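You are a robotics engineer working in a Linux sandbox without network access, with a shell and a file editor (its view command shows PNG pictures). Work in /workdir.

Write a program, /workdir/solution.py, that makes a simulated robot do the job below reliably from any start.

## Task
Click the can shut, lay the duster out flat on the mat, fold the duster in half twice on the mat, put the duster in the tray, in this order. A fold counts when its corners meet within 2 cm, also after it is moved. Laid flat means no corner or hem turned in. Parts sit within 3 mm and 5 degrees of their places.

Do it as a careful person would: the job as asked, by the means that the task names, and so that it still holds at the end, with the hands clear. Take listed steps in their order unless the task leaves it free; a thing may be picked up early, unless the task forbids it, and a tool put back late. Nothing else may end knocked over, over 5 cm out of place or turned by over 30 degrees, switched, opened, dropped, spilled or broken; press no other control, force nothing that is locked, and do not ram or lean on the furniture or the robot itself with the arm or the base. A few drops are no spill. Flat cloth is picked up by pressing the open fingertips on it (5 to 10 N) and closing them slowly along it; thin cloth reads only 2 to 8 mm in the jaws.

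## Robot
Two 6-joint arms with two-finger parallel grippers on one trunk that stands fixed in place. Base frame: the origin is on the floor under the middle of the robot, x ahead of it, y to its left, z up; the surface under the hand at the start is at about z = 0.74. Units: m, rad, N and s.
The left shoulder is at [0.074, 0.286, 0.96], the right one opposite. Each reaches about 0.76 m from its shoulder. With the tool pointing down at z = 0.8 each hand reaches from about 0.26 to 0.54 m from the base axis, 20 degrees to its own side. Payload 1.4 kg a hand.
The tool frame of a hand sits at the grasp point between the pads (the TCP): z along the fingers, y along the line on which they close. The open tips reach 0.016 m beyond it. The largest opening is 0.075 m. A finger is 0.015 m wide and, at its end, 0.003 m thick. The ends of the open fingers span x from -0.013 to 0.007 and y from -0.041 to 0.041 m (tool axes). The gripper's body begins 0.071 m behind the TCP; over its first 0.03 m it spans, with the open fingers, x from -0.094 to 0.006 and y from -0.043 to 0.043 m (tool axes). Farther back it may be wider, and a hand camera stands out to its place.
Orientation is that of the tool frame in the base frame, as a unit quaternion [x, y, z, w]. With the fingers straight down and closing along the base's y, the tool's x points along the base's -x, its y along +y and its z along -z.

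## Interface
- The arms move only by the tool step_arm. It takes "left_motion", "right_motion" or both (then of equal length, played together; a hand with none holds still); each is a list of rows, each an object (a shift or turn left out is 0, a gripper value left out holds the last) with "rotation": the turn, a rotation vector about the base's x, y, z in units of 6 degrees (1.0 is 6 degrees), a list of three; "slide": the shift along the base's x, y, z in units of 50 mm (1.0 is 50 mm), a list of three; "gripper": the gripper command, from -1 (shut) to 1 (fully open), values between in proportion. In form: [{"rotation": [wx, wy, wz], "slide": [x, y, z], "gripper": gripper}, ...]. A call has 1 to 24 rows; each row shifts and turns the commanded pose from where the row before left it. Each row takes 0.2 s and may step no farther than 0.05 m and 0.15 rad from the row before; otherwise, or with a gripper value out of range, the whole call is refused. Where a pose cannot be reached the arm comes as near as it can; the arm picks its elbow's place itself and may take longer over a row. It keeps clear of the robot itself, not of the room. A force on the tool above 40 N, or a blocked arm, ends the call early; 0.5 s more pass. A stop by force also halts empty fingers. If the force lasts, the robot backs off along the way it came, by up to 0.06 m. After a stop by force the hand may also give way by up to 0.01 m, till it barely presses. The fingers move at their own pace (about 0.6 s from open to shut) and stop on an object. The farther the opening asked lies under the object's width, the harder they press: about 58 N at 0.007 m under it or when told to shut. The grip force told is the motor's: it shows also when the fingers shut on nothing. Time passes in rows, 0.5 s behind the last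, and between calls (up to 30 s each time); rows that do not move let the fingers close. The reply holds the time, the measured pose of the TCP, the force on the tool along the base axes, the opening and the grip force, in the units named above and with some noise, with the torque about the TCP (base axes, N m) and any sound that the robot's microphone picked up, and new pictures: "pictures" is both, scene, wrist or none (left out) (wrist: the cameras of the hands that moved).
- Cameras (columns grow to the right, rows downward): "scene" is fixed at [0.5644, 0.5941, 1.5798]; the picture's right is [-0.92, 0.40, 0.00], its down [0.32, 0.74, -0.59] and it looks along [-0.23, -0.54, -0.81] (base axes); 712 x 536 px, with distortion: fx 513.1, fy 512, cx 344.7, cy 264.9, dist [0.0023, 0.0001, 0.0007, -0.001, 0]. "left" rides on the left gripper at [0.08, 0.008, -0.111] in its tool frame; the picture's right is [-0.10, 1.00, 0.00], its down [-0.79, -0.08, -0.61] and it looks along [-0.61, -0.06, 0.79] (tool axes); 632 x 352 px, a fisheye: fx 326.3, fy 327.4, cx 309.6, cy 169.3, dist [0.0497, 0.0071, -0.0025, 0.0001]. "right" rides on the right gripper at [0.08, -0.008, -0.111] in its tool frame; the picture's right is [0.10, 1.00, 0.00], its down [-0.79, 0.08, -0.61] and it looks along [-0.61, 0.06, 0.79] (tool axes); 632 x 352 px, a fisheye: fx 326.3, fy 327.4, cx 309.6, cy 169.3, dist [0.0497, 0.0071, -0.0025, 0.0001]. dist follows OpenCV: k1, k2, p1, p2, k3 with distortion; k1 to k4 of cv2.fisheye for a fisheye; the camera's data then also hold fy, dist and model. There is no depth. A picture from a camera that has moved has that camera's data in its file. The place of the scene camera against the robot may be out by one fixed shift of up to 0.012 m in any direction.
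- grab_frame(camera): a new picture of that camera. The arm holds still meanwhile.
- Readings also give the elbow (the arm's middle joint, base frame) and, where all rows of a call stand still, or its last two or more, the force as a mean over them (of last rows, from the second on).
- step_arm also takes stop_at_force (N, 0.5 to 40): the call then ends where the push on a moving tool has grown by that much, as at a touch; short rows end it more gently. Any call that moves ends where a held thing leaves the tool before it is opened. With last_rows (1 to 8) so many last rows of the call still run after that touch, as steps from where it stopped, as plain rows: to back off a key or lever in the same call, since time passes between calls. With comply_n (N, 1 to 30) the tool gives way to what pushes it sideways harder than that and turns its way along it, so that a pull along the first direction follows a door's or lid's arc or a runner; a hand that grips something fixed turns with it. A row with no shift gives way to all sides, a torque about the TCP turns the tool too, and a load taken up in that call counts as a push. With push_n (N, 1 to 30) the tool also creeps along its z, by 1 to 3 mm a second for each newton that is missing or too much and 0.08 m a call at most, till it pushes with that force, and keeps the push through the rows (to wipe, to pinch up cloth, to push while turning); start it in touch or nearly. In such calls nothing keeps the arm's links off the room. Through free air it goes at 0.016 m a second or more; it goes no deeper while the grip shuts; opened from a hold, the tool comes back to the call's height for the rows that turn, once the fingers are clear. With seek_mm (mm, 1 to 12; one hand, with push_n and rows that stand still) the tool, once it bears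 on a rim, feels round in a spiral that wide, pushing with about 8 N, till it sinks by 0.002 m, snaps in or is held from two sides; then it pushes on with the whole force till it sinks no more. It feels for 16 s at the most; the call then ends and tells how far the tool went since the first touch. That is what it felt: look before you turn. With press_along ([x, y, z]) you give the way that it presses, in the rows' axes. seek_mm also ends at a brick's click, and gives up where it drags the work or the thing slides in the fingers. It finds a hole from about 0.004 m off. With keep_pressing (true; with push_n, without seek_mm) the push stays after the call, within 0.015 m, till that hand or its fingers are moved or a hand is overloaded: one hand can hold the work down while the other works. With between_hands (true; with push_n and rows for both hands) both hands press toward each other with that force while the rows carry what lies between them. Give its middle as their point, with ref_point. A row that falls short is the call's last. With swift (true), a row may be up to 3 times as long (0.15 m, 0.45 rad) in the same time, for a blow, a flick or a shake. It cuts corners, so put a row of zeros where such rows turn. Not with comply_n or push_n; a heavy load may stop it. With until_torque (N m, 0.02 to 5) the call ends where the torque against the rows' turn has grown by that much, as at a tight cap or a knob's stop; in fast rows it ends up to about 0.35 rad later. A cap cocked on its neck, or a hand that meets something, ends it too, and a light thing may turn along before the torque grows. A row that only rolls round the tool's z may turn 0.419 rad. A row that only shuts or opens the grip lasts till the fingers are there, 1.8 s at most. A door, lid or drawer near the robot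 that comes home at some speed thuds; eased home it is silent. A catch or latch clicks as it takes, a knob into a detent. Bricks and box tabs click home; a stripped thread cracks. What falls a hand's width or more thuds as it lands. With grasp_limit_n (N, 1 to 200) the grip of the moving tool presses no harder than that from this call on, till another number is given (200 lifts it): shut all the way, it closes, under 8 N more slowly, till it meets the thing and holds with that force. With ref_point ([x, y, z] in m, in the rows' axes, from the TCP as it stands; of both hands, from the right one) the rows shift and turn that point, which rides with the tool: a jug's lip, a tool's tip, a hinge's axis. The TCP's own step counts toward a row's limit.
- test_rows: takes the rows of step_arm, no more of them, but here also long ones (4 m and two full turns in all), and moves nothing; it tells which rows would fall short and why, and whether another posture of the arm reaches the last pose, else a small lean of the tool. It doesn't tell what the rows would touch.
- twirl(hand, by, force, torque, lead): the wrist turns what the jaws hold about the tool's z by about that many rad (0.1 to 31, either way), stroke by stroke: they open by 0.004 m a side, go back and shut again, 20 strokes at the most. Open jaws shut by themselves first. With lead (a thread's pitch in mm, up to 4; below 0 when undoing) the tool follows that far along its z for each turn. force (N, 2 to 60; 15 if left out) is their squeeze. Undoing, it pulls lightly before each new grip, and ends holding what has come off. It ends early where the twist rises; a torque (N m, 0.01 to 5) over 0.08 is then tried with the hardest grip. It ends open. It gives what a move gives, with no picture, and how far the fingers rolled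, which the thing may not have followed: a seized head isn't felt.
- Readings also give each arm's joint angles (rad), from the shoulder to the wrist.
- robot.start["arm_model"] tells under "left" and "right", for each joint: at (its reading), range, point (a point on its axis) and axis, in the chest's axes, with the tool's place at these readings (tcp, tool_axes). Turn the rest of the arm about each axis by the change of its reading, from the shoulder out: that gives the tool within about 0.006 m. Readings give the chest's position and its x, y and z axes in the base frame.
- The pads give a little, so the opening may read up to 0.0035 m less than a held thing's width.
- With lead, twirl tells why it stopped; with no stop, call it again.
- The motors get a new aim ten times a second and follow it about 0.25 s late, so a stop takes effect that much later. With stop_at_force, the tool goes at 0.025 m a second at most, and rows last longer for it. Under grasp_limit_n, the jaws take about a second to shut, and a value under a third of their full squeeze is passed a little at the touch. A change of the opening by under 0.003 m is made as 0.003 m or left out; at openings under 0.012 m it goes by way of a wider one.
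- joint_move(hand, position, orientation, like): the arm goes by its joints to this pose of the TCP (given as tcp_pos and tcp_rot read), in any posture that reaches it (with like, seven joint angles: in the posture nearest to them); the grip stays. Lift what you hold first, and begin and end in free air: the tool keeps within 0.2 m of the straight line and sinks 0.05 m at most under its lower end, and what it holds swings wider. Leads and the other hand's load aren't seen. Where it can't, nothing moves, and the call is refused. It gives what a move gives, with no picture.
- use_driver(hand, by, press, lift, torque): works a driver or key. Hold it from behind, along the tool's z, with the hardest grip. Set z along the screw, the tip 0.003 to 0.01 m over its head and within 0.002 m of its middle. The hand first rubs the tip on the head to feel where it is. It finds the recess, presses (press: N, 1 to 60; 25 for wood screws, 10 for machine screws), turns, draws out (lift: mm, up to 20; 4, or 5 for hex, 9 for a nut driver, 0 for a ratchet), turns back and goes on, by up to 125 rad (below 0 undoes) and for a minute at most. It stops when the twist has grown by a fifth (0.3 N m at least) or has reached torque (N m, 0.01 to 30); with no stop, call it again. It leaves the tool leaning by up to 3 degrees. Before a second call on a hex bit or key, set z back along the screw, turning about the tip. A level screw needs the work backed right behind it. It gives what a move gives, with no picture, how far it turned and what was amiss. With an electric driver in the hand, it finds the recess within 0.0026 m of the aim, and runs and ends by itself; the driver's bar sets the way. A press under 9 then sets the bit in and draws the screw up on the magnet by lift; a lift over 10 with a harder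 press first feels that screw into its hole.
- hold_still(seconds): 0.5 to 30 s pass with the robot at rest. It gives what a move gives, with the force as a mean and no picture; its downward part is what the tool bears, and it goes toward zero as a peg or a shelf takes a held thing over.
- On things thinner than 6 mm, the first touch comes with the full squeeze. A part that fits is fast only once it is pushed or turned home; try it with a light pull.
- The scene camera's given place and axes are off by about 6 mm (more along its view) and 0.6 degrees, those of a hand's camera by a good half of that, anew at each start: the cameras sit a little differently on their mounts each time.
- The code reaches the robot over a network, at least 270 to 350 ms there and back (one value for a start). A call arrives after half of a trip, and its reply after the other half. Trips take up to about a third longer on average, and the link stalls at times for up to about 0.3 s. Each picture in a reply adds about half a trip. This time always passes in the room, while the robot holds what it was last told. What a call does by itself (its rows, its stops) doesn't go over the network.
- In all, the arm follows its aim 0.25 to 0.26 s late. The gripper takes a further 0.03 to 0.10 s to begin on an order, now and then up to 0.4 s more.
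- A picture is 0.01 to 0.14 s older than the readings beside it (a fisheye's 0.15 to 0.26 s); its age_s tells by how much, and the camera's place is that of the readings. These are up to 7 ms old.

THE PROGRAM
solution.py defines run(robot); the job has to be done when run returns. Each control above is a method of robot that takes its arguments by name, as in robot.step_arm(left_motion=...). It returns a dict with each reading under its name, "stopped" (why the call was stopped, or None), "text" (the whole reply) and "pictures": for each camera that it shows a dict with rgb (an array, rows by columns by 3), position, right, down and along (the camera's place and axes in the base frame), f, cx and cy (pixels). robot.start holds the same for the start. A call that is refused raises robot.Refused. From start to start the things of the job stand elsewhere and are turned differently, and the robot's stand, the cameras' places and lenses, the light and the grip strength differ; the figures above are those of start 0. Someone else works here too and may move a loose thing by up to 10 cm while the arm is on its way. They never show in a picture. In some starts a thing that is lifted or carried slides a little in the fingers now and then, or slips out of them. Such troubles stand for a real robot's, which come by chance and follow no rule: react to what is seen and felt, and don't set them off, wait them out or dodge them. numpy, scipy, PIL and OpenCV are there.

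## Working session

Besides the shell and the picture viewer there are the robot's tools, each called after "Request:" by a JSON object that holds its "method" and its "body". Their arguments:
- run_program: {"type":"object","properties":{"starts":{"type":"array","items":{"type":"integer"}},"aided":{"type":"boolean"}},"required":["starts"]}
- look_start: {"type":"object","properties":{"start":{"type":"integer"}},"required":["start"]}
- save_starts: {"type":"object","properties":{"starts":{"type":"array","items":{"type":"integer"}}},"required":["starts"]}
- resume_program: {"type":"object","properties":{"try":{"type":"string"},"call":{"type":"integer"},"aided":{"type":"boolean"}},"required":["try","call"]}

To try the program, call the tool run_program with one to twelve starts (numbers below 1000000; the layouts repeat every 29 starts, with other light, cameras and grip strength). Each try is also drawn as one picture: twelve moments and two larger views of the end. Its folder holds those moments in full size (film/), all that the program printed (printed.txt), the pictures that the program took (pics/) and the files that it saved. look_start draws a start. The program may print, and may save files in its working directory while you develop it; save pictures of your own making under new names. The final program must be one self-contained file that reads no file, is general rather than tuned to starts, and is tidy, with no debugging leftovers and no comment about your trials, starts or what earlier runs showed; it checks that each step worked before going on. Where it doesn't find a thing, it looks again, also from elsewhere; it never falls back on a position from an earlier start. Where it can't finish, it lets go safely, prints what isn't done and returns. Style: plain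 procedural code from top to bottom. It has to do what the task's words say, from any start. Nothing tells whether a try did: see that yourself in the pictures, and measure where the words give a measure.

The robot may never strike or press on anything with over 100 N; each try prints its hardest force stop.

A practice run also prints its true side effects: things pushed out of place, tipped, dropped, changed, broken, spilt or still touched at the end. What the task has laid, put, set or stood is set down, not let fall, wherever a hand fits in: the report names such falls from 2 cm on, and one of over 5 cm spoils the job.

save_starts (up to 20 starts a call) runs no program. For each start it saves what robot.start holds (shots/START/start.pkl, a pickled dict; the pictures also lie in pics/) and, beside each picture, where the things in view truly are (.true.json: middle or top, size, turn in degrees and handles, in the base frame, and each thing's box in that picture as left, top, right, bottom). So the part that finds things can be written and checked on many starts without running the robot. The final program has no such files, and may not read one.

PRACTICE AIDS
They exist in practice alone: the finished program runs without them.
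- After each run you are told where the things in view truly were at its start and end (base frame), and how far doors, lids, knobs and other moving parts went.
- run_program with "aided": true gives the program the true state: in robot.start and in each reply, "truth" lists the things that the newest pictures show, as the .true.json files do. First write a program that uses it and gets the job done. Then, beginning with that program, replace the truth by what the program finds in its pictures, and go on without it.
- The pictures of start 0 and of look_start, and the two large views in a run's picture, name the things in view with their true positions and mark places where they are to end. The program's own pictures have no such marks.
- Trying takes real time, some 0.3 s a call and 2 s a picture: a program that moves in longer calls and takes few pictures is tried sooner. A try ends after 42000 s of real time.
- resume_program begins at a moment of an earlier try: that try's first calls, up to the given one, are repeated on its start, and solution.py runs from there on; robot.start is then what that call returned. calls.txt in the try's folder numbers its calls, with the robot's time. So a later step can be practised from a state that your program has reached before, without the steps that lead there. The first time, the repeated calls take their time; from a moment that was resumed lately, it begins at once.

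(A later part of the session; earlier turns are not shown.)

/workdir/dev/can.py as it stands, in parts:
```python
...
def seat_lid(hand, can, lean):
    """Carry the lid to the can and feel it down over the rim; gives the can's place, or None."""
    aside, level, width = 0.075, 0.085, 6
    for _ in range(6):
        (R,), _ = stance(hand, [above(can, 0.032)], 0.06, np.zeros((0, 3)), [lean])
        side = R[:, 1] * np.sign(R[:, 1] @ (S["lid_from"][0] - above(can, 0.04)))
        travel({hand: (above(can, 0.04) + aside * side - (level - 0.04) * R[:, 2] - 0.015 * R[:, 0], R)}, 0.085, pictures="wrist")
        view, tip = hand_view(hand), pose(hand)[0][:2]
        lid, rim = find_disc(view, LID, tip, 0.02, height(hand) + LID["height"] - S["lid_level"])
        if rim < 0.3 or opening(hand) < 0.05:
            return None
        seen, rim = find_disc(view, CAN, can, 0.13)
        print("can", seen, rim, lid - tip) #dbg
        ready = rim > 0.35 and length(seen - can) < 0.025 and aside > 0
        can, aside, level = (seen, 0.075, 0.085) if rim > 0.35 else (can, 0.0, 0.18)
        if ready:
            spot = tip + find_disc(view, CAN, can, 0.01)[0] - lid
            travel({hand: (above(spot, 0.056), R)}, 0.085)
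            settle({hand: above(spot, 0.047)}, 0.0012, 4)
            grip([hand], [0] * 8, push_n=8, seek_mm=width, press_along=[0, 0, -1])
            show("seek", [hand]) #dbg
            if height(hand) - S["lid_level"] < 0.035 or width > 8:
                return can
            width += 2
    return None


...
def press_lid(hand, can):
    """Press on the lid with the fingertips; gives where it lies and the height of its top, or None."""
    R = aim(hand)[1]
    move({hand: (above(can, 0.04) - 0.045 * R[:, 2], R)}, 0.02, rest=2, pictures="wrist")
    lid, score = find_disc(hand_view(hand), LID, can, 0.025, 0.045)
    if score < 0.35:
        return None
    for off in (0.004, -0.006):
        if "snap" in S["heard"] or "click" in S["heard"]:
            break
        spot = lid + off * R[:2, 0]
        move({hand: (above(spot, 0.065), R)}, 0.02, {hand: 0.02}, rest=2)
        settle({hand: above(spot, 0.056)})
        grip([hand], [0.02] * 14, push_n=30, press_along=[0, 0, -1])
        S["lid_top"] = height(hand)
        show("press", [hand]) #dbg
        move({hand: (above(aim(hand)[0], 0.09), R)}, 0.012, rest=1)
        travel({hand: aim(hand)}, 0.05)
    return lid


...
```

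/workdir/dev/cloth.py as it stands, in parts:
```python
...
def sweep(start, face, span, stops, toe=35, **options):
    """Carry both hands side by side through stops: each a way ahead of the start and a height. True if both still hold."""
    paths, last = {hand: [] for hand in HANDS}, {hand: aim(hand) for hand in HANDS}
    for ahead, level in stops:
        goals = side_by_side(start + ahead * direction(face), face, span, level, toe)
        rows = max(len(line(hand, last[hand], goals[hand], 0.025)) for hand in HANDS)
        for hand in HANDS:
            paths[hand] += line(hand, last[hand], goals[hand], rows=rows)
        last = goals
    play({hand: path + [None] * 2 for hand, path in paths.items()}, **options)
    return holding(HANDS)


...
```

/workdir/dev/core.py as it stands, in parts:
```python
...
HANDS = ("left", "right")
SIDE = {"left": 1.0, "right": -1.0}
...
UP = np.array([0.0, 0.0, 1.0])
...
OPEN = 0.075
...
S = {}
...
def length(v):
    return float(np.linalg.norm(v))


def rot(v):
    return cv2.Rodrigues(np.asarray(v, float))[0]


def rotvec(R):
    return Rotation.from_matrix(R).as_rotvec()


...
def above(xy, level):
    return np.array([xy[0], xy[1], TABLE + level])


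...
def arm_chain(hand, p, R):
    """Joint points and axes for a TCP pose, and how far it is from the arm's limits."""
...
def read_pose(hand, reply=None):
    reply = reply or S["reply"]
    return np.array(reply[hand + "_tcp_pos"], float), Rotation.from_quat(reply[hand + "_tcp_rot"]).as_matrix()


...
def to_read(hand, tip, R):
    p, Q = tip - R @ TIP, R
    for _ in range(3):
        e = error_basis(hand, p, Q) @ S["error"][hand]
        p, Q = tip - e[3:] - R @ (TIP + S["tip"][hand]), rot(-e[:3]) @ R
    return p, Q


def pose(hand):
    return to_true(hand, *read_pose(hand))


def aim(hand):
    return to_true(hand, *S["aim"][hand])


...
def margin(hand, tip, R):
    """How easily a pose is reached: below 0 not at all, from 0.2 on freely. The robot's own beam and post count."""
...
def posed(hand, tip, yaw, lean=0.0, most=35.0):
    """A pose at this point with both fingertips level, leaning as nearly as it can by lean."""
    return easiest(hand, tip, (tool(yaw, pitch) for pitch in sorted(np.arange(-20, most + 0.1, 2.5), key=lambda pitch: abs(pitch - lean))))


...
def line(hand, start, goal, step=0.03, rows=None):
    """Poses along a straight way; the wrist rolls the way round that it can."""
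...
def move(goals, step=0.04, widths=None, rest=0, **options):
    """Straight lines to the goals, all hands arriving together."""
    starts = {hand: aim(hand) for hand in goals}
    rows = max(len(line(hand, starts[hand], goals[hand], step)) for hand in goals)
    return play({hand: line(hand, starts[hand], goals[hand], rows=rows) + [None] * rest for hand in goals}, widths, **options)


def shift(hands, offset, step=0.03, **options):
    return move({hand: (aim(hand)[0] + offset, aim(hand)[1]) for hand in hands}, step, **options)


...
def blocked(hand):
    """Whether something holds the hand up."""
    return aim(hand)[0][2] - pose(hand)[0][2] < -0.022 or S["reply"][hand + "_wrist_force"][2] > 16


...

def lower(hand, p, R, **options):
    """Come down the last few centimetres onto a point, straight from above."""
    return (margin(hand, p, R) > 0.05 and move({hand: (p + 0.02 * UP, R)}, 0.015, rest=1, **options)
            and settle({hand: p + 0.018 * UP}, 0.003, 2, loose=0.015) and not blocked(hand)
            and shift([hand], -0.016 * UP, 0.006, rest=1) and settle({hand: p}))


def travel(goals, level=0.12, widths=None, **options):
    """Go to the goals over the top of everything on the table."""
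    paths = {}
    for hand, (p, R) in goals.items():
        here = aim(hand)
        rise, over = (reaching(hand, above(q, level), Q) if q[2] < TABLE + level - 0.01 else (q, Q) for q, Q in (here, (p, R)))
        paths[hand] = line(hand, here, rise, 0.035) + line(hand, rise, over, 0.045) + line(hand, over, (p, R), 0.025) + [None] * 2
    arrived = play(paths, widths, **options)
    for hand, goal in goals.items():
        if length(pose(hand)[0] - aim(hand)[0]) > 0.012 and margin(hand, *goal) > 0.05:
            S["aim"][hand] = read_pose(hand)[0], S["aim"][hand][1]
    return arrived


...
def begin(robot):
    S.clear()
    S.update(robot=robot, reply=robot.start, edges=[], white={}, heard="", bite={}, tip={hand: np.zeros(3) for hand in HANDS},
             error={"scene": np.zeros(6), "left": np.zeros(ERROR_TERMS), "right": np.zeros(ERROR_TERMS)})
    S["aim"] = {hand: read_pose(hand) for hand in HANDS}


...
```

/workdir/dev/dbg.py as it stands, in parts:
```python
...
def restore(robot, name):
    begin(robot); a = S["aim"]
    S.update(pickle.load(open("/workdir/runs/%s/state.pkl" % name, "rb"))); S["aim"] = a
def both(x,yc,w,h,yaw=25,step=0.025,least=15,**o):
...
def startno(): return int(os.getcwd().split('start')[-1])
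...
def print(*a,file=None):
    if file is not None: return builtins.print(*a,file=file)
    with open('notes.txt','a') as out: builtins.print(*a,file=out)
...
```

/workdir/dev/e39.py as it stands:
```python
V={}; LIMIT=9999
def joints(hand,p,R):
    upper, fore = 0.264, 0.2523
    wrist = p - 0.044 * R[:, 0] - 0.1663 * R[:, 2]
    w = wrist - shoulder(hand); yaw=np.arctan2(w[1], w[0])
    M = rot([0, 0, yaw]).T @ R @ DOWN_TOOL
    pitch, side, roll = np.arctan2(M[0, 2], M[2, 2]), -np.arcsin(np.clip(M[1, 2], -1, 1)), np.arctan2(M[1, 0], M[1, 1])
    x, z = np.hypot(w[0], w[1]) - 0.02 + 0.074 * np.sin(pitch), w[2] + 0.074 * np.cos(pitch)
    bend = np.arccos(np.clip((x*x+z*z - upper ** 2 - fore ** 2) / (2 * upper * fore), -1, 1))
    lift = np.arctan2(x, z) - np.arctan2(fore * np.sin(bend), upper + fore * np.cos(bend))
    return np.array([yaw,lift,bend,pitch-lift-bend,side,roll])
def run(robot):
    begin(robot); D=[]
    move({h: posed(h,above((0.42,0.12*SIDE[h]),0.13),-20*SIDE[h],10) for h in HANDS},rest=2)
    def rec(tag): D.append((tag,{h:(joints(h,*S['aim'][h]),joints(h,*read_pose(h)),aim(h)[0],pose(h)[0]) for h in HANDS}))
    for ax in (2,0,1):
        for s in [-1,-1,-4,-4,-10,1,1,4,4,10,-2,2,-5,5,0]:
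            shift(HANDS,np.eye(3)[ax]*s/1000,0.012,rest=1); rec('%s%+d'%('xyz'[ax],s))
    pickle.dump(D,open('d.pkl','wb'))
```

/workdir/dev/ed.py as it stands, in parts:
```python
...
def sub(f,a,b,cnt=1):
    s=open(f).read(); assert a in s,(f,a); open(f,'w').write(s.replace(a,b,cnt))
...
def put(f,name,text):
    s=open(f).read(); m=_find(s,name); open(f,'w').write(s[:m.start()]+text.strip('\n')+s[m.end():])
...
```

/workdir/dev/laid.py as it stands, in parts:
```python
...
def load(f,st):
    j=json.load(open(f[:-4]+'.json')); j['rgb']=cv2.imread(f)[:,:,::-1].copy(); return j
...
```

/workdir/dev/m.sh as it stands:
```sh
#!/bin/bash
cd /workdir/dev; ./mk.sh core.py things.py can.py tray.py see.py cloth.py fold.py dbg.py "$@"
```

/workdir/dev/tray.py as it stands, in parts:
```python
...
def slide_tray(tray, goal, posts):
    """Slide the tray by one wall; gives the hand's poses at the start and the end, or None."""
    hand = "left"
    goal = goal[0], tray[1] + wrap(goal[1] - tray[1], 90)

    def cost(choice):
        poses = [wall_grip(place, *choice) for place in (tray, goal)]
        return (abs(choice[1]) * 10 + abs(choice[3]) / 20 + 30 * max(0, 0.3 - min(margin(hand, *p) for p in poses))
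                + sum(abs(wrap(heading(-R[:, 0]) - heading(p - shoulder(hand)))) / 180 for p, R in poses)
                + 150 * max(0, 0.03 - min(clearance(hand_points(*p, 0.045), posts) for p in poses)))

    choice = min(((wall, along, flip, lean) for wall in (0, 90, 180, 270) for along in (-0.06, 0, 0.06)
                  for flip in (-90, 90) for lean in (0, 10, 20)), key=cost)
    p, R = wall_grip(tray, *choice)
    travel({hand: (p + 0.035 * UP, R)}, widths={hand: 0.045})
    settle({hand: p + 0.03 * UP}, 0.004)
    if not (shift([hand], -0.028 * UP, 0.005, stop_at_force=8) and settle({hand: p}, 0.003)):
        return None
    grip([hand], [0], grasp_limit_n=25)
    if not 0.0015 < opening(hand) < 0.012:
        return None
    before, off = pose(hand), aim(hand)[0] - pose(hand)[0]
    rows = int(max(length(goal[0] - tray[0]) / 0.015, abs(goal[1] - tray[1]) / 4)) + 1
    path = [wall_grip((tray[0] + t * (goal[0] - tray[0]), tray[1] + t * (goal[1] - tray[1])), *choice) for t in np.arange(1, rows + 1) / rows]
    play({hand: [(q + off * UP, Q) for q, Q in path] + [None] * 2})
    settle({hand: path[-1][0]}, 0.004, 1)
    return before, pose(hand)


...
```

Request:
{"method": "run_program", "body": {"starts": [5,11,16], "aided": true}}

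```text
start 5: the program ran to its end; ended at 59 s after 46 calls; force stops 0; side effects: none; picture: runs/078_start5/film.png
truly, at the start (base frame, m): wax can middle [0.385, -0.018, 0.759], turned 49.0 degrees; wax can lid middle [0.328, -0.136, 0.746], turned 102.0 degrees; duster middle [0.566, -0.032, 0.761], its own corners [[0.52, 0.029, 0.741], [0.477, -0.042, 0.762], [0.624, -0.02, 0.742], [0.635, 0.037, 0.754]], 22% lying open; mat top [0.46, 0.205, 0.74], turned -90.0 degrees; tray top [0.529, 0.399, 0.744], turned -69.0 degrees; crayon middle [0.371, -0.261, 0.748], turned -20.0 degrees; tray middle [0.529, 0.399, 0.755], turned -69.0 degrees
truly, at the end (base frame, m): wax can middle [0.385, -0.018, 0.759], turned 49.0 degrees; wax can lid middle [0.328, -0.136, 0.746], turned 102.0 degrees; duster middle [0.566, -0.032, 0.761], its own corners [[0.52, 0.029, 0.741], [0.477, -0.042, 0.762], [0.624, -0.02, 0.742], [0.635, 0.037, 0.754]], 22% lying open; mat top [0.46, 0.205, 0.74], turned -90.0 degrees; tray top [0.529, 0.399, 0.744], turned -69.0 degrees; crayon middle [0.371, -0.261, 0.748], turned -20.0 degrees; tray middle [0.529, 0.399, 0.755], turned -69.0 degrees; blue shorts middle [0.475, -0.525, 0.766], its own corners (two of the hem, then the upper outer ends) [[0.503, -0.448, 0.741], [0.511, -0.625, 0.741], [0.47, -0.514, 0.761], [0.5, -0.505, 0.768]], the middle of its top edge [0.515, -0.454, 0.765], 21% lying open

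start 11: the program ran to its end; ended at 64 s after 46 calls; force stops 0; side effects: none; picture: runs/078_start11/film.png
truly, at the start (base frame, m): wax can middle [0.387, -0.15, 0.759], turned 86.0 degrees; wax can lid middle [0.495, -0.271, 0.746], turned -38.0 degrees; duster middle [0.513, -0.088, 0.757], its own corners [[0.421, -0.098, 0.741], [0.456, -0.155, 0.756], [0.541, -0.003, 0.741], [0.478, -0.008, 0.741]], 22% lying open; mat top [0.46, 0.105, 0.74], turned -90.0 degrees; tray top [0.502, 0.306, 0.744], turned -107.0 degrees; crayon middle [0.371, -0.361, 0.748], turned -20.0 degrees; blue shorts middle [0.475, -0.625, 0.766], its own corners (two of the hem, then the upper outer ends) [[0.503, -0.548, 0.741], [0.511, -0.725, 0.741], [0.47, -0.614, 0.761], [0.5, -0.605, 0.768]], the middle of its top edge [0.515, -0.554, 0.765], 21% lying open; tray middle [0.502, 0.306, 0.755], turned -107.0 degrees
truly, at the end (base frame, m): wax can middle [0.387, -0.15, 0.759], turned 86.0 degrees; wax can lid middle [0.495, -0.271, 0.746], turned -38.0 degrees; duster middle [0.513, -0.088, 0.757], its own corners [[0.421, -0.098, 0.741], [0.456, -0.155, 0.756], [0.541, -0.003, 0.741], [0.478, -0.008, 0.741]], 22% lying open; mat top [0.46, 0.105, 0.74], turned -90.0 degrees; tray top [0.502, 0.306, 0.744], turned -107.0 degrees; tray middle [0.502, 0.306, 0.755], turned -107.0 degrees; crayon middle [0.371, -0.361, 0.748], turned -20.0 degrees

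start 16: the program ran to its end; ended at 60 s after 46 calls; force stops 0; side effects: none; picture: runs/078_start16/film.png
truly, at the start (base frame, m): wax can middle [0.38, -0.133, 0.759], turned 4.0 degrees; wax can lid middle [0.343, -0.285, 0.746], turned 61.0 degrees; duster middle [0.525, -0.232, 0.756], its own corners [[0.46, -0.195, 0.741], [0.428, -0.286, 0.751], [0.578, -0.216, 0.741], [0.534, -0.131, 0.741]], 29% lying open; mat top [0.46, 0.055, 0.74], turned -90.0 degrees; tray top [0.555, 0.282, 0.744], turned -115.0 degrees; crayon middle [0.371, -0.411, 0.748], turned -20.0 degrees; tray middle [0.555, 0.282, 0.755], turned -115.0 degrees
truly, at the end (base frame, m): wax can middle [0.38, -0.133, 0.759], turned 4.0 degrees; wax can lid middle [0.343, -0.285, 0.746], turned 61.0 degrees; duster middle [0.525, -0.232, 0.756], its own corners [[0.46, -0.195, 0.741], [0.428, -0.286, 0.751], [0.578, -0.216, 0.741], [0.534, -0.131, 0.741]], 29% lying open; mat top [0.46, 0.055, 0.74], turned -90.0 degrees; tray top [0.555, 0.282, 0.744], turned -115.0 degrees; tray middle [0.555, 0.282, 0.755], turned -115.0 degrees; crayon middle [0.371, -0.411, 0.748], turned -20.0 degrees
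```

```bash
cd /workdir/dev; cat > hyst.py <<'E'
import pickle,numpy as np,cv2,sys
run=sys.argv[1]; ims=[]
for s in sys.argv[2:]:
    D=pickle.load(open('/workdir/runs/%s_start%s/d.pkl'%(run,s),'rb'))
    for h in ('left','right'):
        row=[]
        for j in range(5):
            a=np.array([d[h][0][j] for t,d in D]); q=np.array([d[h][1][j] for t,d in D]); m=a.mean()
            im=np.full((150,250,3),255,np.uint8)
            for v,c in ((a,(255,0,0)),(q,(0,0,255))):
                cv2.polylines(im,[np.c_[np.arange(len(v))*5.5+2,75-(v-m)*1000].astype(np.int32)],False,c,1,cv2.LINE_AA)
            cv2.putText(im,'%s %s j%d'%(s,h[0],j+1),(2,12),0,.4,(0,0,0),1); im[-1]=0; im[:,-1]=0; row.append(im)
        ims.append(np.hstack(row))
cv2.imwrite('/workdir/tmp/a.png',np.vstack(ims))
E
python3 hyst.py 078 5 11 16
```

```text
(no output)
```

View /workdir/tmp/a.png

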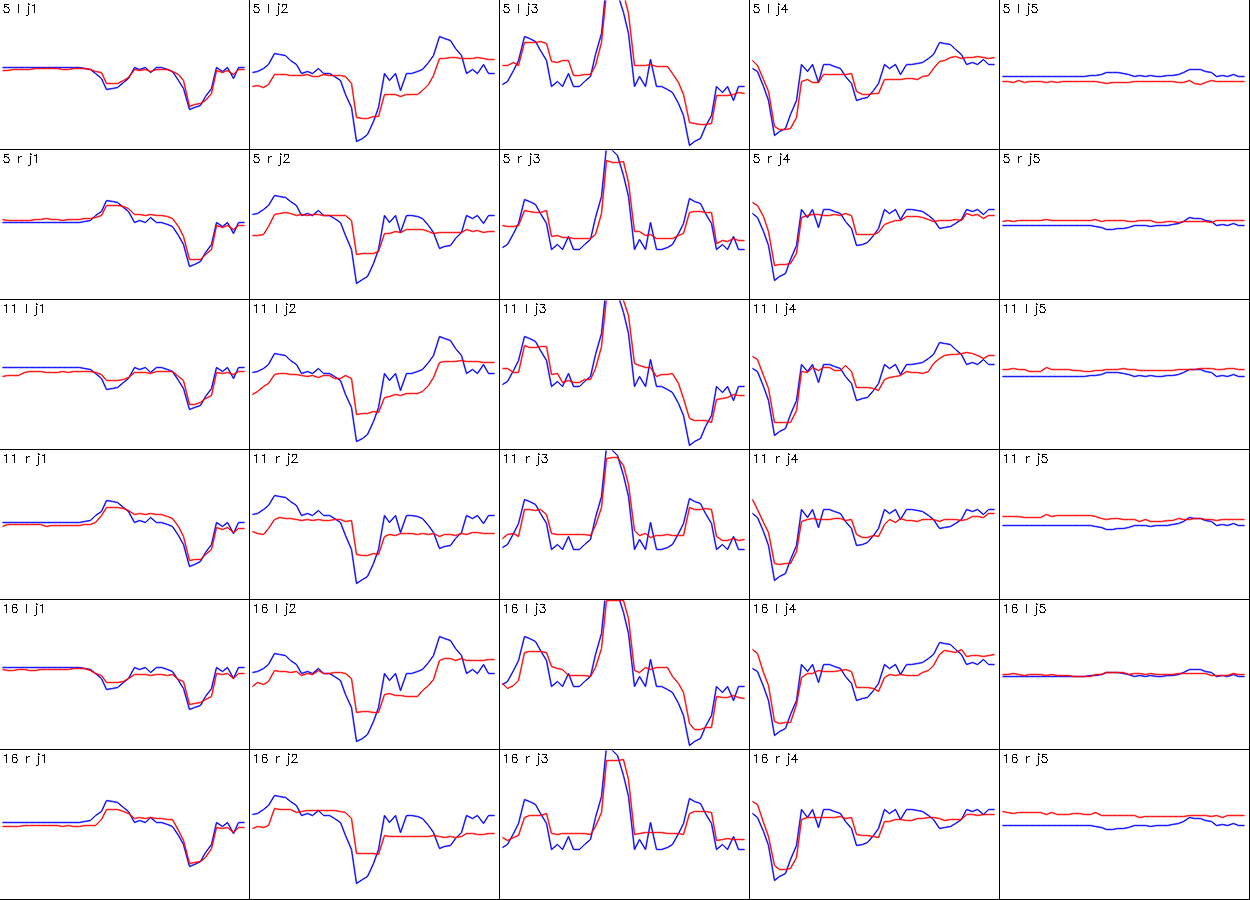

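```bash
cd /workdir/dev; python3 - <<'E'
s=open('e39.py').read().split('def run')[0]
s+='''def run(robot):
    begin(robot); D=[]; rng=np.random.default_rng(startno())
    for k in range(26):
        g={}
        for h in HANDS:
            while True:
                g[h]=posed(h,above((rng.uniform(0.28,0.56),rng.uniform(0.13,0.4)*SIDE[h]),rng.uniform(0.12,0.2)),rng.uniform(-30,30),rng.uniform(0,25))
                if margin(h,*g[h])>0.19: break
        before={h:aim(h) for h in HANDS}
        move(g,0.03,rest=k%3)
        r=S['reply']
        D.append({h:dict(qa=joints(h,*S['aim'][h]),q=joints(h,*read_pose(h)),qb=joints(h,*to_read(h,*line(h,before[h],g[h],rows=3)[1])),pose=read_pose(h),f=r[h+'_wrist_force'],m=r[h+'_moment'],rest=k%3,chain=arm_chain(h,*read_pose(h))) for h in HANDS})
    pickle.dump(D,open('d.pkl','wb'))
'''
open('e40.py','w').write(s)
E
./m.sh e40.py
```

```text
dups ['play', 'report', 'pairs']
```

Request:
{"method": "run_program", "body": {"starts": [0,3,5,9,28], "aided": true}}

```text
start 0: the program ran to its end; ended at 68 s after 26 calls; force stops 0; side effects: none; picture: runs/079_start0/film.png
truly, at the start (base frame, m): wax can middle [0.321, -0.156, 0.759], turned -100.0 degrees; wax can lid middle [0.328, -0.326, 0.746], turned 99.0 degrees; duster middle [0.478, -0.141, 0.76], its own corners [[0.409, -0.117, 0.741], [0.409, -0.22, 0.752], [0.515, -0.112, 0.741], [0.473, -0.033, 0.742]], 24% lying open; mat top [0.41, 0.055, 0.74], turned -90.0 degrees; tray top [0.426, 0.296, 0.744], turned -91.0 degrees; crayon middle [0.321, -0.411, 0.748], turned -20.0 degrees; tray middle [0.426, 0.296, 0.755], turned -91.0 degrees
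truly, at the end (base frame, m): wax can middle [0.321, -0.156, 0.759], turned -100.0 degrees; wax can lid middle [0.328, -0.326, 0.746], turned 99.0 degrees; duster middle [0.478, -0.141, 0.76], its own corners [[0.409, -0.117, 0.741], [0.409, -0.22, 0.752], [0.515, -0.112, 0.741], [0.473, -0.033, 0.742]], 24% lying open; mat top [0.41, 0.055, 0.74], turned -90.0 degrees; tray top [0.426, 0.296, 0.744], turned -91.0 degrees; crayon middle [0.321, -0.411, 0.748], turned -20.0 degrees; tray middle [0.426, 0.296, 0.755], turned -91.0 degrees; blue shorts middle [0.425, -0.675, 0.766], its own corners (two of the hem, then the upper outer ends) [[0.453, -0.598, 0.741], [0.461, -0.775, 0.741], [0.42, -0.664, 0.761], [0.45, -0.655, 0.768]], the middle of its top edge [0.465, -0.604, 0.765], 21% lying open

start 3: the program ran to its end; ended at 66 s after 26 calls; force stops 0; side effects: none; picture: runs/079_start3/film.png
truly, at the start (base frame, m): wax can middle [0.362, -0.187, 0.759], turned 17.0 degrees; wax can lid middle [0.356, -0.28, 0.746], turned -136.0 degrees; duster middle [0.559, -0.236, 0.758], its own corners [[0.5, -0.213, 0.741], [0.478, -0.297, 0.766], [0.6, -0.203, 0.744], [0.575, -0.129, 0.743]], 25% lying open; mat top [0.46, 0.005, 0.74], turned -90.0 degrees; tray top [0.404, 0.27, 0.744], turned -84.0 degrees; crayon middle [0.371, -0.461, 0.748], turned -20.0 degrees; tray middle [0.404, 0.27, 0.755], turned -84.0 degrees
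truly, at the end (base frame, m): wax can middle [0.362, -0.187, 0.759], turned 17.0 degrees; wax can lid middle [0.356, -0.28, 0.746], turned -136.0 degrees; duster middle [0.559, -0.236, 0.758], its own corners [[0.5, -0.213, 0.741], [0.478, -0.297, 0.766], [0.6, -0.203, 0.744], [0.575, -0.129, 0.743]], 25% lying open; mat top [0.46, 0.005, 0.74], turned -90.0 degrees; tray top [0.404, 0.27, 0.744], turned -84.0 degrees; tray middle [0.404, 0.27, 0.755], turned -84.0 degrees; crayon middle [0.371, -0.461, 0.748], turned -20.0 degrees

start 5: the program ran to its end; ended at 66 s after 26 calls; force stops 0; side effects: none; picture: runs/079_start5/film.png
truly, at the start (base frame, m): wax can middle [0.385, -0.018, 0.759], turned 49.0 degrees; wax can lid middle [0.328, -0.136, 0.746], turned 102.0 degrees; duster middle [0.566, -0.032, 0.761], its own corners [[0.52, 0.029, 0.741], [0.477, -0.042, 0.762], [0.624, -0.02, 0.742], [0.635, 0.037, 0.754]], 22% lying open; mat top [0.46, 0.205, 0.74], turned -90.0 degrees; tray top [0.529, 0.399, 0.744], turned -69.0 degrees; crayon middle [0.371, -0.261, 0.748], turned -20.0 degrees; tray middle [0.529, 0.399, 0.755], turned -69.0 degrees
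truly, at the end (base frame, m): wax can middle [0.385, -0.018, 0.759], turned 49.0 degrees; wax can lid middle [0.328, -0.136, 0.746], turned 102.0 degrees; duster middle [0.566, -0.032, 0.761], its own corners [[0.52, 0.029, 0.741], [0.477, -0.042, 0.762], [0.624, -0.02, 0.742], [0.635, 0.037, 0.754]], 22% lying open; mat top [0.46, 0.205, 0.74], turned -90.0 degrees; tray top [0.529, 0.399, 0.744], turned -69.0 degrees; tray middle [0.529, 0.399, 0.755], turned -69.0 degrees; crayon middle [0.371, -0.261, 0.748], turned -20.0 degrees; blue shorts middle [0.475, -0.525, 0.766], its own corners (two of the hem, then the upper outer ends) [[0.503, -0.448, 0.741], [0.511, -0.625, 0.741], [0.47, -0.514, 0.761], [0.5, -0.505, 0.768]], the middle of its top edge [0.515, -0.454, 0.765], 21% lying open

start 9: the program ran to its end; ended at 65 s after 26 calls; force stops 0; side effects: none; picture: runs/079_start9/film.png
truly, at the start (base frame, m): wax can middle [0.284, -0.077, 0.759], turned -150.0 degrees; wax can lid middle [0.306, -0.19, 0.746], turned 112.0 degrees; duster middle [0.526, -0.128, 0.76], its own corners [[0.459, -0.054, 0.741], [0.436, -0.139, 0.758], [0.61, -0.126, 0.741], [0.548, -0.051, 0.741]], 24% lying open; mat top [0.41, 0.155, 0.74], turned -90.0 degrees; tray top [0.449, 0.41, 0.744], turned -73.0 degrees; crayon middle [0.321, -0.311, 0.748], turned -20.0 degrees; tray middle [0.449, 0.41, 0.755], turned -73.0 degrees
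truly, at the end (base frame, m): wax can middle [0.284, -0.077, 0.759], turned -150.0 degrees; wax can lid middle [0.306, -0.19, 0.746], turned 112.0 degrees; duster middle [0.526, -0.128, 0.76], its own corners [[0.459, -0.054, 0.741], [0.436, -0.139, 0.758], [0.61, -0.126, 0.741], [0.548, -0.051, 0.741]], 24% lying open; mat top [0.41, 0.155, 0.74], turned -90.0 degrees; tray top [0.449, 0.41, 0.744], turned -73.0 degrees; crayon middle [0.321, -0.311, 0.748], turned -20.0 degrees; blue shorts middle [0.425, -0.575, 0.766], its own corners (two of the hem, then the upper outer ends) [[0.453, -0.498, 0.741], [0.461, -0.675, 0.741], [0.42, -0.564, 0.761], [0.45, -0.555, 0.768]], the middle of its top edge [0.465, -0.504, 0.765], 21% lying open; tray middle [0.449, 0.41, 0.755], turned -73.0 degrees

start 28: the program ran to its end; ended at 69 s after 26 calls; force stops 0; side effects: none; picture: runs/079_start28/film.png
truly, at the start (base frame, m): wax can middle [0.283, -0.196, 0.759], turned -30.0 degrees; wax can lid middle [0.217, -0.286, 0.746], turned 5.0 degrees; duster middle [0.441, -0.258, 0.759], its own corners [[0.388, -0.242, 0.741], [0.371, -0.327, 0.752], [0.492, -0.225, 0.742], [0.449, -0.146, 0.744]], 24% lying open; mat top [0.36, 0.005, 0.74], turned -90.0 degrees; tray top [0.429, 0.245, 0.744], turned -64.0 degrees; crayon middle [0.271, -0.461, 0.748], turned -20.0 degrees; tray middle [0.429, 0.245, 0.755], turned -64.0 degrees
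truly, at the end (base frame, m): wax can middle [0.283, -0.196, 0.759], turned -30.0 degrees; wax can lid middle [0.217, -0.286, 0.746], turned 5.0 degrees; duster middle [0.441, -0.258, 0.759], its own corners [[0.388, -0.242, 0.741], [0.371, -0.327, 0.752], [0.492, -0.225, 0.742], [0.449, -0.146, 0.744]], 24% lying open; mat top [0.36, 0.005, 0.74], turned -90.0 degrees; tray top [0.429, 0.245, 0.744], turned -64.0 degrees; tray middle [0.429, 0.245, 0.755], turned -64.0 degrees; crayon middle [0.271, -0.461, 0.748], turned -20.0 degrees
```

```bash
cd /workdir/dev; cat > hyst2.py <<'E'
import pickle,numpy as np,sys,glob,cv2
np.set_printoptions(precision=1,suppress=True,linewidth=200)
im=np.full((420,1260,3),255,np.uint8); cols=[(255,0,0),(0,150,0),(0,0,255),(200,0,200),(0,0,0)]
for n,f in enumerate(sorted(glob.glob('/workdir/runs/079_*/d.pkl'))):
    D=pickle.load(open(f,'rb'))
    for h in ('left','right'):
        L=np.array([d[h]['qa']-d[h]['q'] for d in D]); M=np.array([d[h]['qa']-d[h]['qb'] for d in D])
        T=np.array([-(d[h]['chain'][1]@d[h]['m']+np.cross(d[h]['chain'][1],d[h]['pose'][0]-d[h]['chain'][0])@d[h]['f']) for d in D])
        arm=np.array([np.hypot(*(d[h]['chain'][0][4]-d[h]['chain'][0][0])[:2]) for d in D])
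        out=[]
        for j in range(6):
            ok=np.abs(M[:,j])>0.02
            if ok.sum()>4:
                A=np.c_[np.sign(M[ok,j]),np.ones(ok.sum())]; c=np.linalg.lstsq(A,L[ok,j],rcond=None)[0]; sd=np.std(L[ok,j]-A@c)
            else: c,sd=[0,0],0
            k=np.polyfit(T[:,j],L[:,j],1); out.append('%2.0f%+3.0f~%.0f k%3.0f%+3.0f~%.0f'%(c[0]*1e3,c[1]*1e3,sd*1e3,1/k[0],k[1]*1e3,1e3*np.std(L[:,j]-np.polyval(k,T[:,j]))))
            for a,l,o in zip(arm,L[:,j],ok):
                if o or j==4: cv2.circle(im,(int(j*210+(a-0.2)*600),int(210-l*4000)),2,cols[n],-1)
        print(f.split('start')[1][:2],h[0],' | '.join(out))
for v in range(-40,41,10): im[210-v*4,::4]=0
cv2.imwrite('/workdir/tmp/a.png',im)
E
python3 hyst2.py
```

```text
0/ l  3 -2~4 k101 -2~4 | 18 -0~6 k-39 -3~14 | 14 -3~5 k 90 -2~7 | 16 -2~8 k-118 +2~14 | 13 +1~5 k-147 -0~12 | 15 +0~8 k -7 +0~14
0/ r  3 -0~3 k361 -1~4 | 19 -1~5 k-31 -4~11 | 14 +4~9 k 84 +6~9 | 16 -5~6 k-102 -2~12 | 15 +1~3 k 22 +1~13 | 14 +1~7 k-14 +3~15
28 l  3 -3~4 k-533 -3~5 | 20 -2~6 k-29-10~11 | 15 +4~8 k 91 +7~9 | 15 -1~9 k-109 -1~15 | 12 +4~5 k 36 +3~11 | 17 +2~8 k-10 -0~15
28 r  4 +1~3 k 95 +2~5 | 18 -3~5 k-35 -8~11 | 14 +3~7 k 91 +6~8 | 15 +0~9 k-154 +4~14 | 11 +1~4 k-427 +3~10 | 15 +1~5 k-12 +4~14
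3/ l  3 +1~3 k393 +1~5 | 19 +4~6 k-34 +1~13 | 15 -4~7 k 80 -3~8 | 13 +1~9 k-114 +4~13 | 14 +1~3 k118 -3~12 | 18 +0~7 k -6 -4~14
3/ r  3 -2~4 k 94 -1~5 | 18 +2~6 k-34 -2~12 | 13 -1~9 k 88 -0~8 | 14 -1~7 k-116 -4~13 | 14 -1~3 k-18 +2~12 | 14 +2~5 k -9 +5~11
5/ l  1 +0~3 k157 +1~3 | 20 +2~8 k-31 -6~12 | 17 -4~11 k 76 -2~11 | 17 +3~11 k-66 +3~14 | 10 +3~4 k-458 +3~10 | 14 +2~8 k -8 +1~12
5/ r  3 +0~3 k 98 -0~4 | 20 +2~6 k-39 -2~14 | 17 -4~9 k 83 -1~9 | 18 -1~9 k-103 -3~16 | 13 -1~3 k 29 -1~12 | 12 -1~4 k-15 -0~11
9/ l  4 -2~4 k 73 -2~5 | 20 -2~5 k-30 -6~10 | 12 -3~8 k 98 -2~8 | 14 +4~6 k-120 +5~12 | 14 +1~5 k-23 -1~13 | 15 +2~7 k-14 +1~15
9/ r  7 +2~4 k 54 +1~6 | 18 -7~8 k-47-11~12 | 12+10~9 k117+12~9 | 15 -8~6 k-187 -7~13 | 11 +0~4 k139 +2~11 | 15 -2~10 k-26 -3~18
```

View /workdir/tmp/a.png

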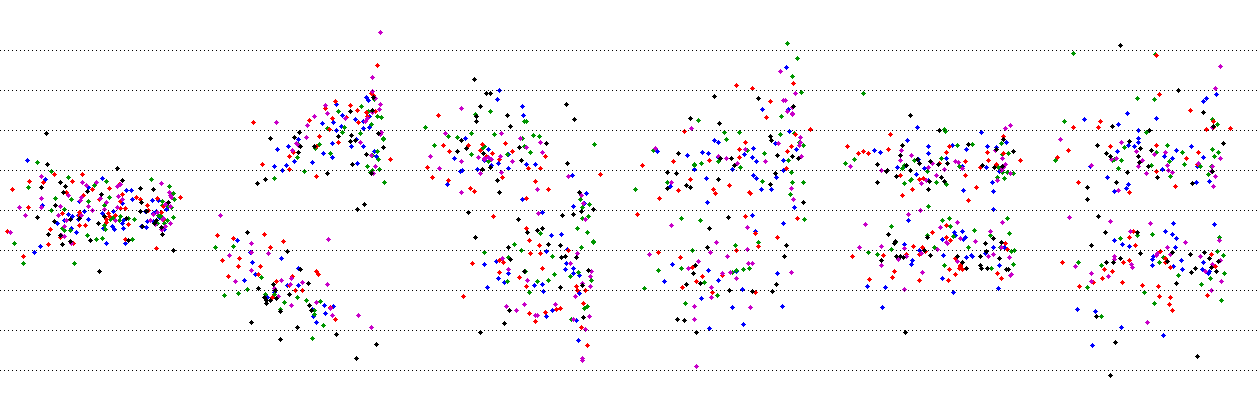

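```bash
cd /workdir/dev; mkdir -p v074; cp core.py things.py can.py tray.py see.py cloth.py fold.py v074/; python3 - <<'E'
exec(open('ed.py').read())
put('core.py','play','''
def next_row(hand, goal):
    """The row that leads to a pose (None: the last one). Friction holds each joint back, so each is sent a little farther."""
    (p0, R0), (sent, turned) = S["aim"][hand], S["sent"][hand]
    p, R = S["aim"][hand] = (p0, R0) if goal is None else to_read(hand, *goal)
    points, axes, _ = arm_chain(hand, p, R)
    J = np.c_[axes, np.cross(axes, p - points)].T
    turning = np.linalg.lstsq(J, np.r_[rotvec(R @ R0.T), p - p0], rcond=1e-3)[0]
    slack = np.array([0.004, 0.047 * length((points[4] - points[0])[:2]), 0.012, 0.01, 0.01, 0.01])
    S["lead"][hand] = np.clip(S["lead"][hand] + 6 * (turning - np.clip(turning, -0.001, 0.001)), -slack, slack)
    lead = J @ S["lead"][hand]
    slide, turn = p + lead[3:] - sent, rotvec(rot(lead[:3]) @ R @ turned.T)
    share = 1 / max(1, length(slide) / 0.0495, length(turn) / 0.148)
    S["sent"][hand] = sent + share * slide, rot(share * turn) @ turned
    return {"slide": (share * slide / 0.05).tolist(), "rotation": (share * turn / np.radians(6)).tolist()}


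def restart(hand):
    """Go on from the pose that the arm reads."""
    S["aim"][hand], S["sent"][hand], S["lead"][hand], S["pressed"][hand] = read_pose(hand), read_pose(hand), np.zeros(6), np.inf


def set_level(hand, z):
    """Take it that the arm is now aiming at this height: pressing lowers its aim unseen."""
    change = (z - S["aim"][hand][0][2]) * UP
    for key in ("aim", "sent"):
        S[key][hand] = S[key][hand][0] + change, S[key][hand][1]


def play(paths, widths=None, **options):
    """Send true fingertip poses, one a row (None holds still), with the openings wanted in each row."""
    widths, count = widths or {}, max(len(path) for path in paths.values())
    for first in range(0, count, 24):
        motions, last = {}, min(count, first + 24)
        for hand, path in paths.items():
            rows = motions[hand + "_motion"] = [next_row(hand, path[k] if k < len(path) else None) for k in range(first, last)]
            for row, width in zip(rows, np.atleast_1d(widths.get(hand, []))[first:]):
                row["gripper"] = float(np.clip(2 * width / OPEN - 1, -1, 1))
        S["reply"] = S["robot"].step_arm(**motions, **{k: v for k, v in options.items() if k != "pictures" or last == count})
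        S["heard"] += str(S["reply"].get("heard") or "")
        cut_short = S["reply"]["stopped"] or "hand out of reach" in S["reply"]["text"]
        for hand in paths:
            z = read_pose(hand)[0][2]
            if cut_short:
                restart(hand)
            elif "push_n" in options:
                set_level(hand, z - options["push_n"] / 500)
                S["pressed"][hand] = z
            elif z > S["pressed"][hand] + 0.006:
                set_level(hand, z)
                S["pressed"][hand] = np.inf
        if cut_short:
            return False
    return True
''')
put('core.py','settle','''
def settle(goals, tolerance=0.002, tries=3, loose=0.008):
    """Correct the hands till they read at these poses."""
    def worst():
        return max(length(p - pose(hand)[0]) + 0.06 * length(rotvec(R @ pose(hand)[1].T)) for hand, (p, R) in goals.items())

    for _ in range(tries):
        if not tolerance < worst() < 0.045 or any(map(blocked, goals)):
            break
        if not move({hand: (aim(hand)[0] + p - pose(hand)[0], R @ pose(hand)[1].T @ aim(hand)[1]) for hand, (p, R) in goals.items()}, 0.012, rest=1):
            return False
    with open("settle.txt", "a") as out: out.write("%s %d %.1f %.1f\\n" % (sys._getframe(1).f_code.co_name, _, worst() * 1000, tolerance * 1000)) #dbg
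    return worst() < loose
''')
put('core.py','lower','''
def lower(hand, p, R, **options):
    """Come down the last few centimetres onto a point, straight from above."""
    return (margin(hand, p, R) > 0.05 and move({hand: (p + 0.02 * UP, R)}, 0.015, rest=1, **options)
            and settle({hand: (p + 0.018 * UP, R)}, 0.006, 2, loose=0.015) and not blocked(hand)
            and shift([hand], p + 0.002 * UP - pose(hand)[0], 0.006, rest=1) and settle({hand: (p, R)}))
''')
sub('core.py','''    arrived = play(paths, widths, **options)
    for hand, goal in goals.items():
        if length(pose(hand)[0] - aim(hand)[0]) > 0.012 and margin(hand, *goal) > 0.05:
            S["aim"][hand] = read_pose(hand)[0], S["aim"][hand][1]
''','''    arrived = play(paths, widths, **options)
    for hand in goals:
        off = read_pose(hand)[0] - S["aim"][hand][0]
        if length(off) > 0.012:
            rebase(hand, off)
''')
put('core.py','set_level','''
def rebase(hand, change):
    """Take it that the arm's aim has moved unseen, as it does in pressing."""
    for key in ("aim", "sent"):
        S[key][hand] = S[key][hand][0] + change, S[key][hand][1]
''')
sub('core.py','''            z = read_pose(hand)[0][2]
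''','''            z, aimed = read_pose(hand)[0][2], S["aim"][hand][0][2]
''')
sub('core.py','set_level(hand, z - options["push_n"] / 500)','rebase(hand, (z - options["push_n"] / 500 - aimed) * UP)')
sub('core.py','set_level(hand, z)','rebase(hand, (z - aimed) * UP)')
sub('core.py','''heard="", bite={}, tip''','''heard="", bite={}, aim={}, sent={}, lead={}, pressed={},
             tip''')
sub('core.py','''    S["aim"] = {hand: read_pose(hand) for hand in HANDS}
''','''    for hand in HANDS:
        restart(hand)
''')
sub('can.py','settle({hand: above(spot, 0.047)}, 0.0012, 4)','settle({hand: (above(spot, 0.047), R)}, 0.0015, 4)')
sub('can.py','settle({hand: above(spot, 0.056)})','settle({hand: (above(spot, 0.056), R)})')
sub('tray.py','settle({hand: p + 0.03 * UP}, 0.004)','settle({hand: (p + 0.03 * UP, R)}, 0.004)')
sub('tray.py','settle({hand: p}, 0.003)','settle({hand: (p, R)}, 0.003)')
sub('tray.py','settle({hand: path[-1][0]}, 0.004, 1)','settle({hand: path[-1]}, 0.004, 1)')
sub('dbg.py','''    begin(robot); a = S["aim"]''','''    begin(robot); a = S["aim"]''')
sub('dbg.py','''"rb"))); S["aim"] = a''','''"rb"))); [restart(h) for h in HANDS]''')
E
grep -n 'out of reach' ../runs/07[024]*/log.txt | grep -E ' l \[.* r \[' | cut -c1-330 | head -5; python3 - <<'E'
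import json,glob
o=[]
for s in range(29):
    T=json.load(open(glob.glob('/workdir/shots/%d/pics/*scene.true.json'%s)[0]))['things']; g=lambda n:[t for t in T if t['name']==n]
    if g('wax can'): m=g('mat')[0]['top']; c=g('wax can')[0]['centre']; o.append((round(c[1]-m[1],3),round(c[0]-m[0],2),s))
print(sorted(o)[::-1])
E
ls ../runs/074_start17/pics | tail -16 | tr '\n' ' '; cat pick.py
```

```text
[(-0.188, -0.08, 16), (-0.19, -0.07, 10), (-0.19, -0.11, 1), (-0.192, -0.1, 3), (-0.193, -0.05, 22), (-0.195, -0.14, 18), (-0.199, -0.12, 27), (-0.201, -0.08, 28), (-0.203, -0.06, 13), (-0.208, -0.2, 15), (-0.211, -0.09, 0), (-0.219, -0.17, 14), (-0.223, -0.08, 5), (-0.225, -0.06, 25), (-0.226, -0.14, 24), (-0.228, -0.09, 7), (-0.232, -0.13, 9), (-0.238, -0.14, 26), (-0.243, -0.12, 4), (-0.245, -0.08, 2), (-0.246, -0.09, 19), (-0.247, -0.16, 8), (-0.254, -0.12, 6), (-0.255, -0.07, 11), (-0.265, -0.11, 20), (-0.288, -0.15, 23), (-0.362, -0.07, 12), (-0.378, -0.15, 17), (-0.381, -0.03, 21)]
178_right.json 178_right.png 188_left.json 188_left.png 200_left.json 200_left.png 200_right.json 200_right.png 201_left.json 201_left.png 201_right.json 201_right.png 202_left.json 202_left.png 202_right.json 202_right.png import sys,glob,cv2,numpy as np,os
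# pick.py cols run:first-last[:filter] ...
cols=int(sys.argv[1]); W=1260//cols; ims=[]
for a in sys.argv[2:]:
    r,span,*k=a.split(':'); r,s=r.split('_'); lo,hi=map(int,span.split('-'))
    for f in sorted(glob.glob('/workdir/runs/%s_start%s/pics/*.png'%(r,s))):
        n=int(os.path.basename(f).split('_')[0]); c=os.path.basename(f).split('_')[1][0]
        if lo<=n<=hi and c in (k[0] if k else 'lr'):
            im=cv2.imread(f)
            if c=='s': im=im[110:110+300,90:90+540]
            im=cv2.resize(im,(W,W*352//632),interpolation=cv2.INTER_AREA); cv2.putText(im,s+':'+os.path.basename(f)[:5],(3,12),0,.45,(0,0,255),1); ims.append(im)
print(len(ims))
while len(ims)%cols: ims.append(0*ims[0])
cv2.imwrite('/workdir/tmp/a.png',np.vstack([np.hstack(ims[i:i+cols]) for i in range(0,len(ims),cols)]))
```

```bash
cd /workdir/dev; python3 pick.py 4 074_17:200-202 074_14:0-0; ls ../runs/074_start17/film; tail -14 ../runs/074_start17/log.txt | cut -c1-150; grep -h 'out of reach' ../runs/06*/log.txt | grep -E ' l \[.* r \[' | cut -c1-400 | head -3
```

```text
8
00_0s.png
01_21s.png
02_65s.png
03_83s.png
04_98s.png
05_137s.png
06_172s.png
07_219s.png
08_257s.png
09_306s.png
10_380s.png
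11_403s.png
370 settle<lower l [291 255   8] d[-4  8 -7] y-47 p1 r-1.2 f[ 1 -1  1] o58.0  
372 press<pinch l [291 256  -1] d[-4  6 -8] y-46 p0 r-0.1 f[-2 -1 10] o57.8  
374 shut<pinch l [292 257   0] d[-4  6 -8] y-46 p0 r-0.1 f[-2 -2  8] o2.1  
376 pinch<take_corner l [285 259  16] d[3 3 4] y-47 p-1 r-1.3 f[ 1 -2 -1] o2.1  
380 sweep<fold_once l [367 238 308] d[-1  7  6] y-37 p14 r5.5 f[ 0 -1 -1] o2.1 r [364  -1 307] d[ 2 -4 21] y36 p28 r4.5 f[-2 -1 -2] o1.6  
382 sweep<fold_once l [278 236 317] d[-3  1 -1] y-36 p20 r6.0 f[2 0 2] o2.1 r [279 -10 318] d[-4 -2 13] y37 p26 r7.6 f[2 2 3] o1.6  
387 sweep<fold_once l [442 240  66] d[ 3 -2  8] y-37 p-2 r-1.7 f[ 4  1 -1] o2.1 r [447 -12  85] d[-2 -1  3] y35 p11 r0.1 f[-5 -3 -1] o1.6  
389 sweep<fold_once l [383 238  44] d[ 2 -1  4] y-37 p-2 r-1.5 f[ 3 -1 -1] o2.1 r [392 -10  42] d[-7 -3  2] y35 p2 r-0.1 f[1 0 1] o1.6  
391 sweep<fold_once l [354 238  40] d[ 1 -1  4] y-37 p-2 r-1.3 f[ 2  0 -2] o2.1 r [354 -17  22] d[ 1  4 20] y35 p-1 r-0.5 f[4 3 0] o1.6  
394 sweep<fold_once l [325 237  43] d[0 0 2] y-37 p-2 r-1.3 f[ 3 -1 -1] o2.1 r [325 -17  42] d[ 0  4 18] y35 p-1 r-0.5 f[3 2 0] o1.6  
396 set_down<run l [329 236  24] d[-4  1 -7] y-37 p0 r-0.6 f[0 1 1] o2.1 r [330 -11  32] d[-5 -2  1] y35 p1 r-0.0 f[0 0 1] o1.6  
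397 release<set_down l [329 236  23] d[-4  2 -7] y-37 p0 r-0.6 f[0 1 1] o16.1 r [330 -11  31] d[-5 -2  2] y35 p1 r-0.1 f[-1  0  1] o15.6  
399 release<set_down l [323 238  71] d[2 0 6] y-37 p-1 r-1.3 f[ 1  1 -2] o16.1 r [324 -17  70] d[ 1  5 23] y35 p-1 r-0.5 f[ 0  0 -2] o15.6  
403 travel<park l [219 406 224] d[1 4 6] y18 p-2 r-1.0 f[ 0  0 -1] o75.0 r [ 219 -409  217] d[ 1 -1 13] y-20 p0 r-0.5 f[-2  2 -2] o75.0  
```

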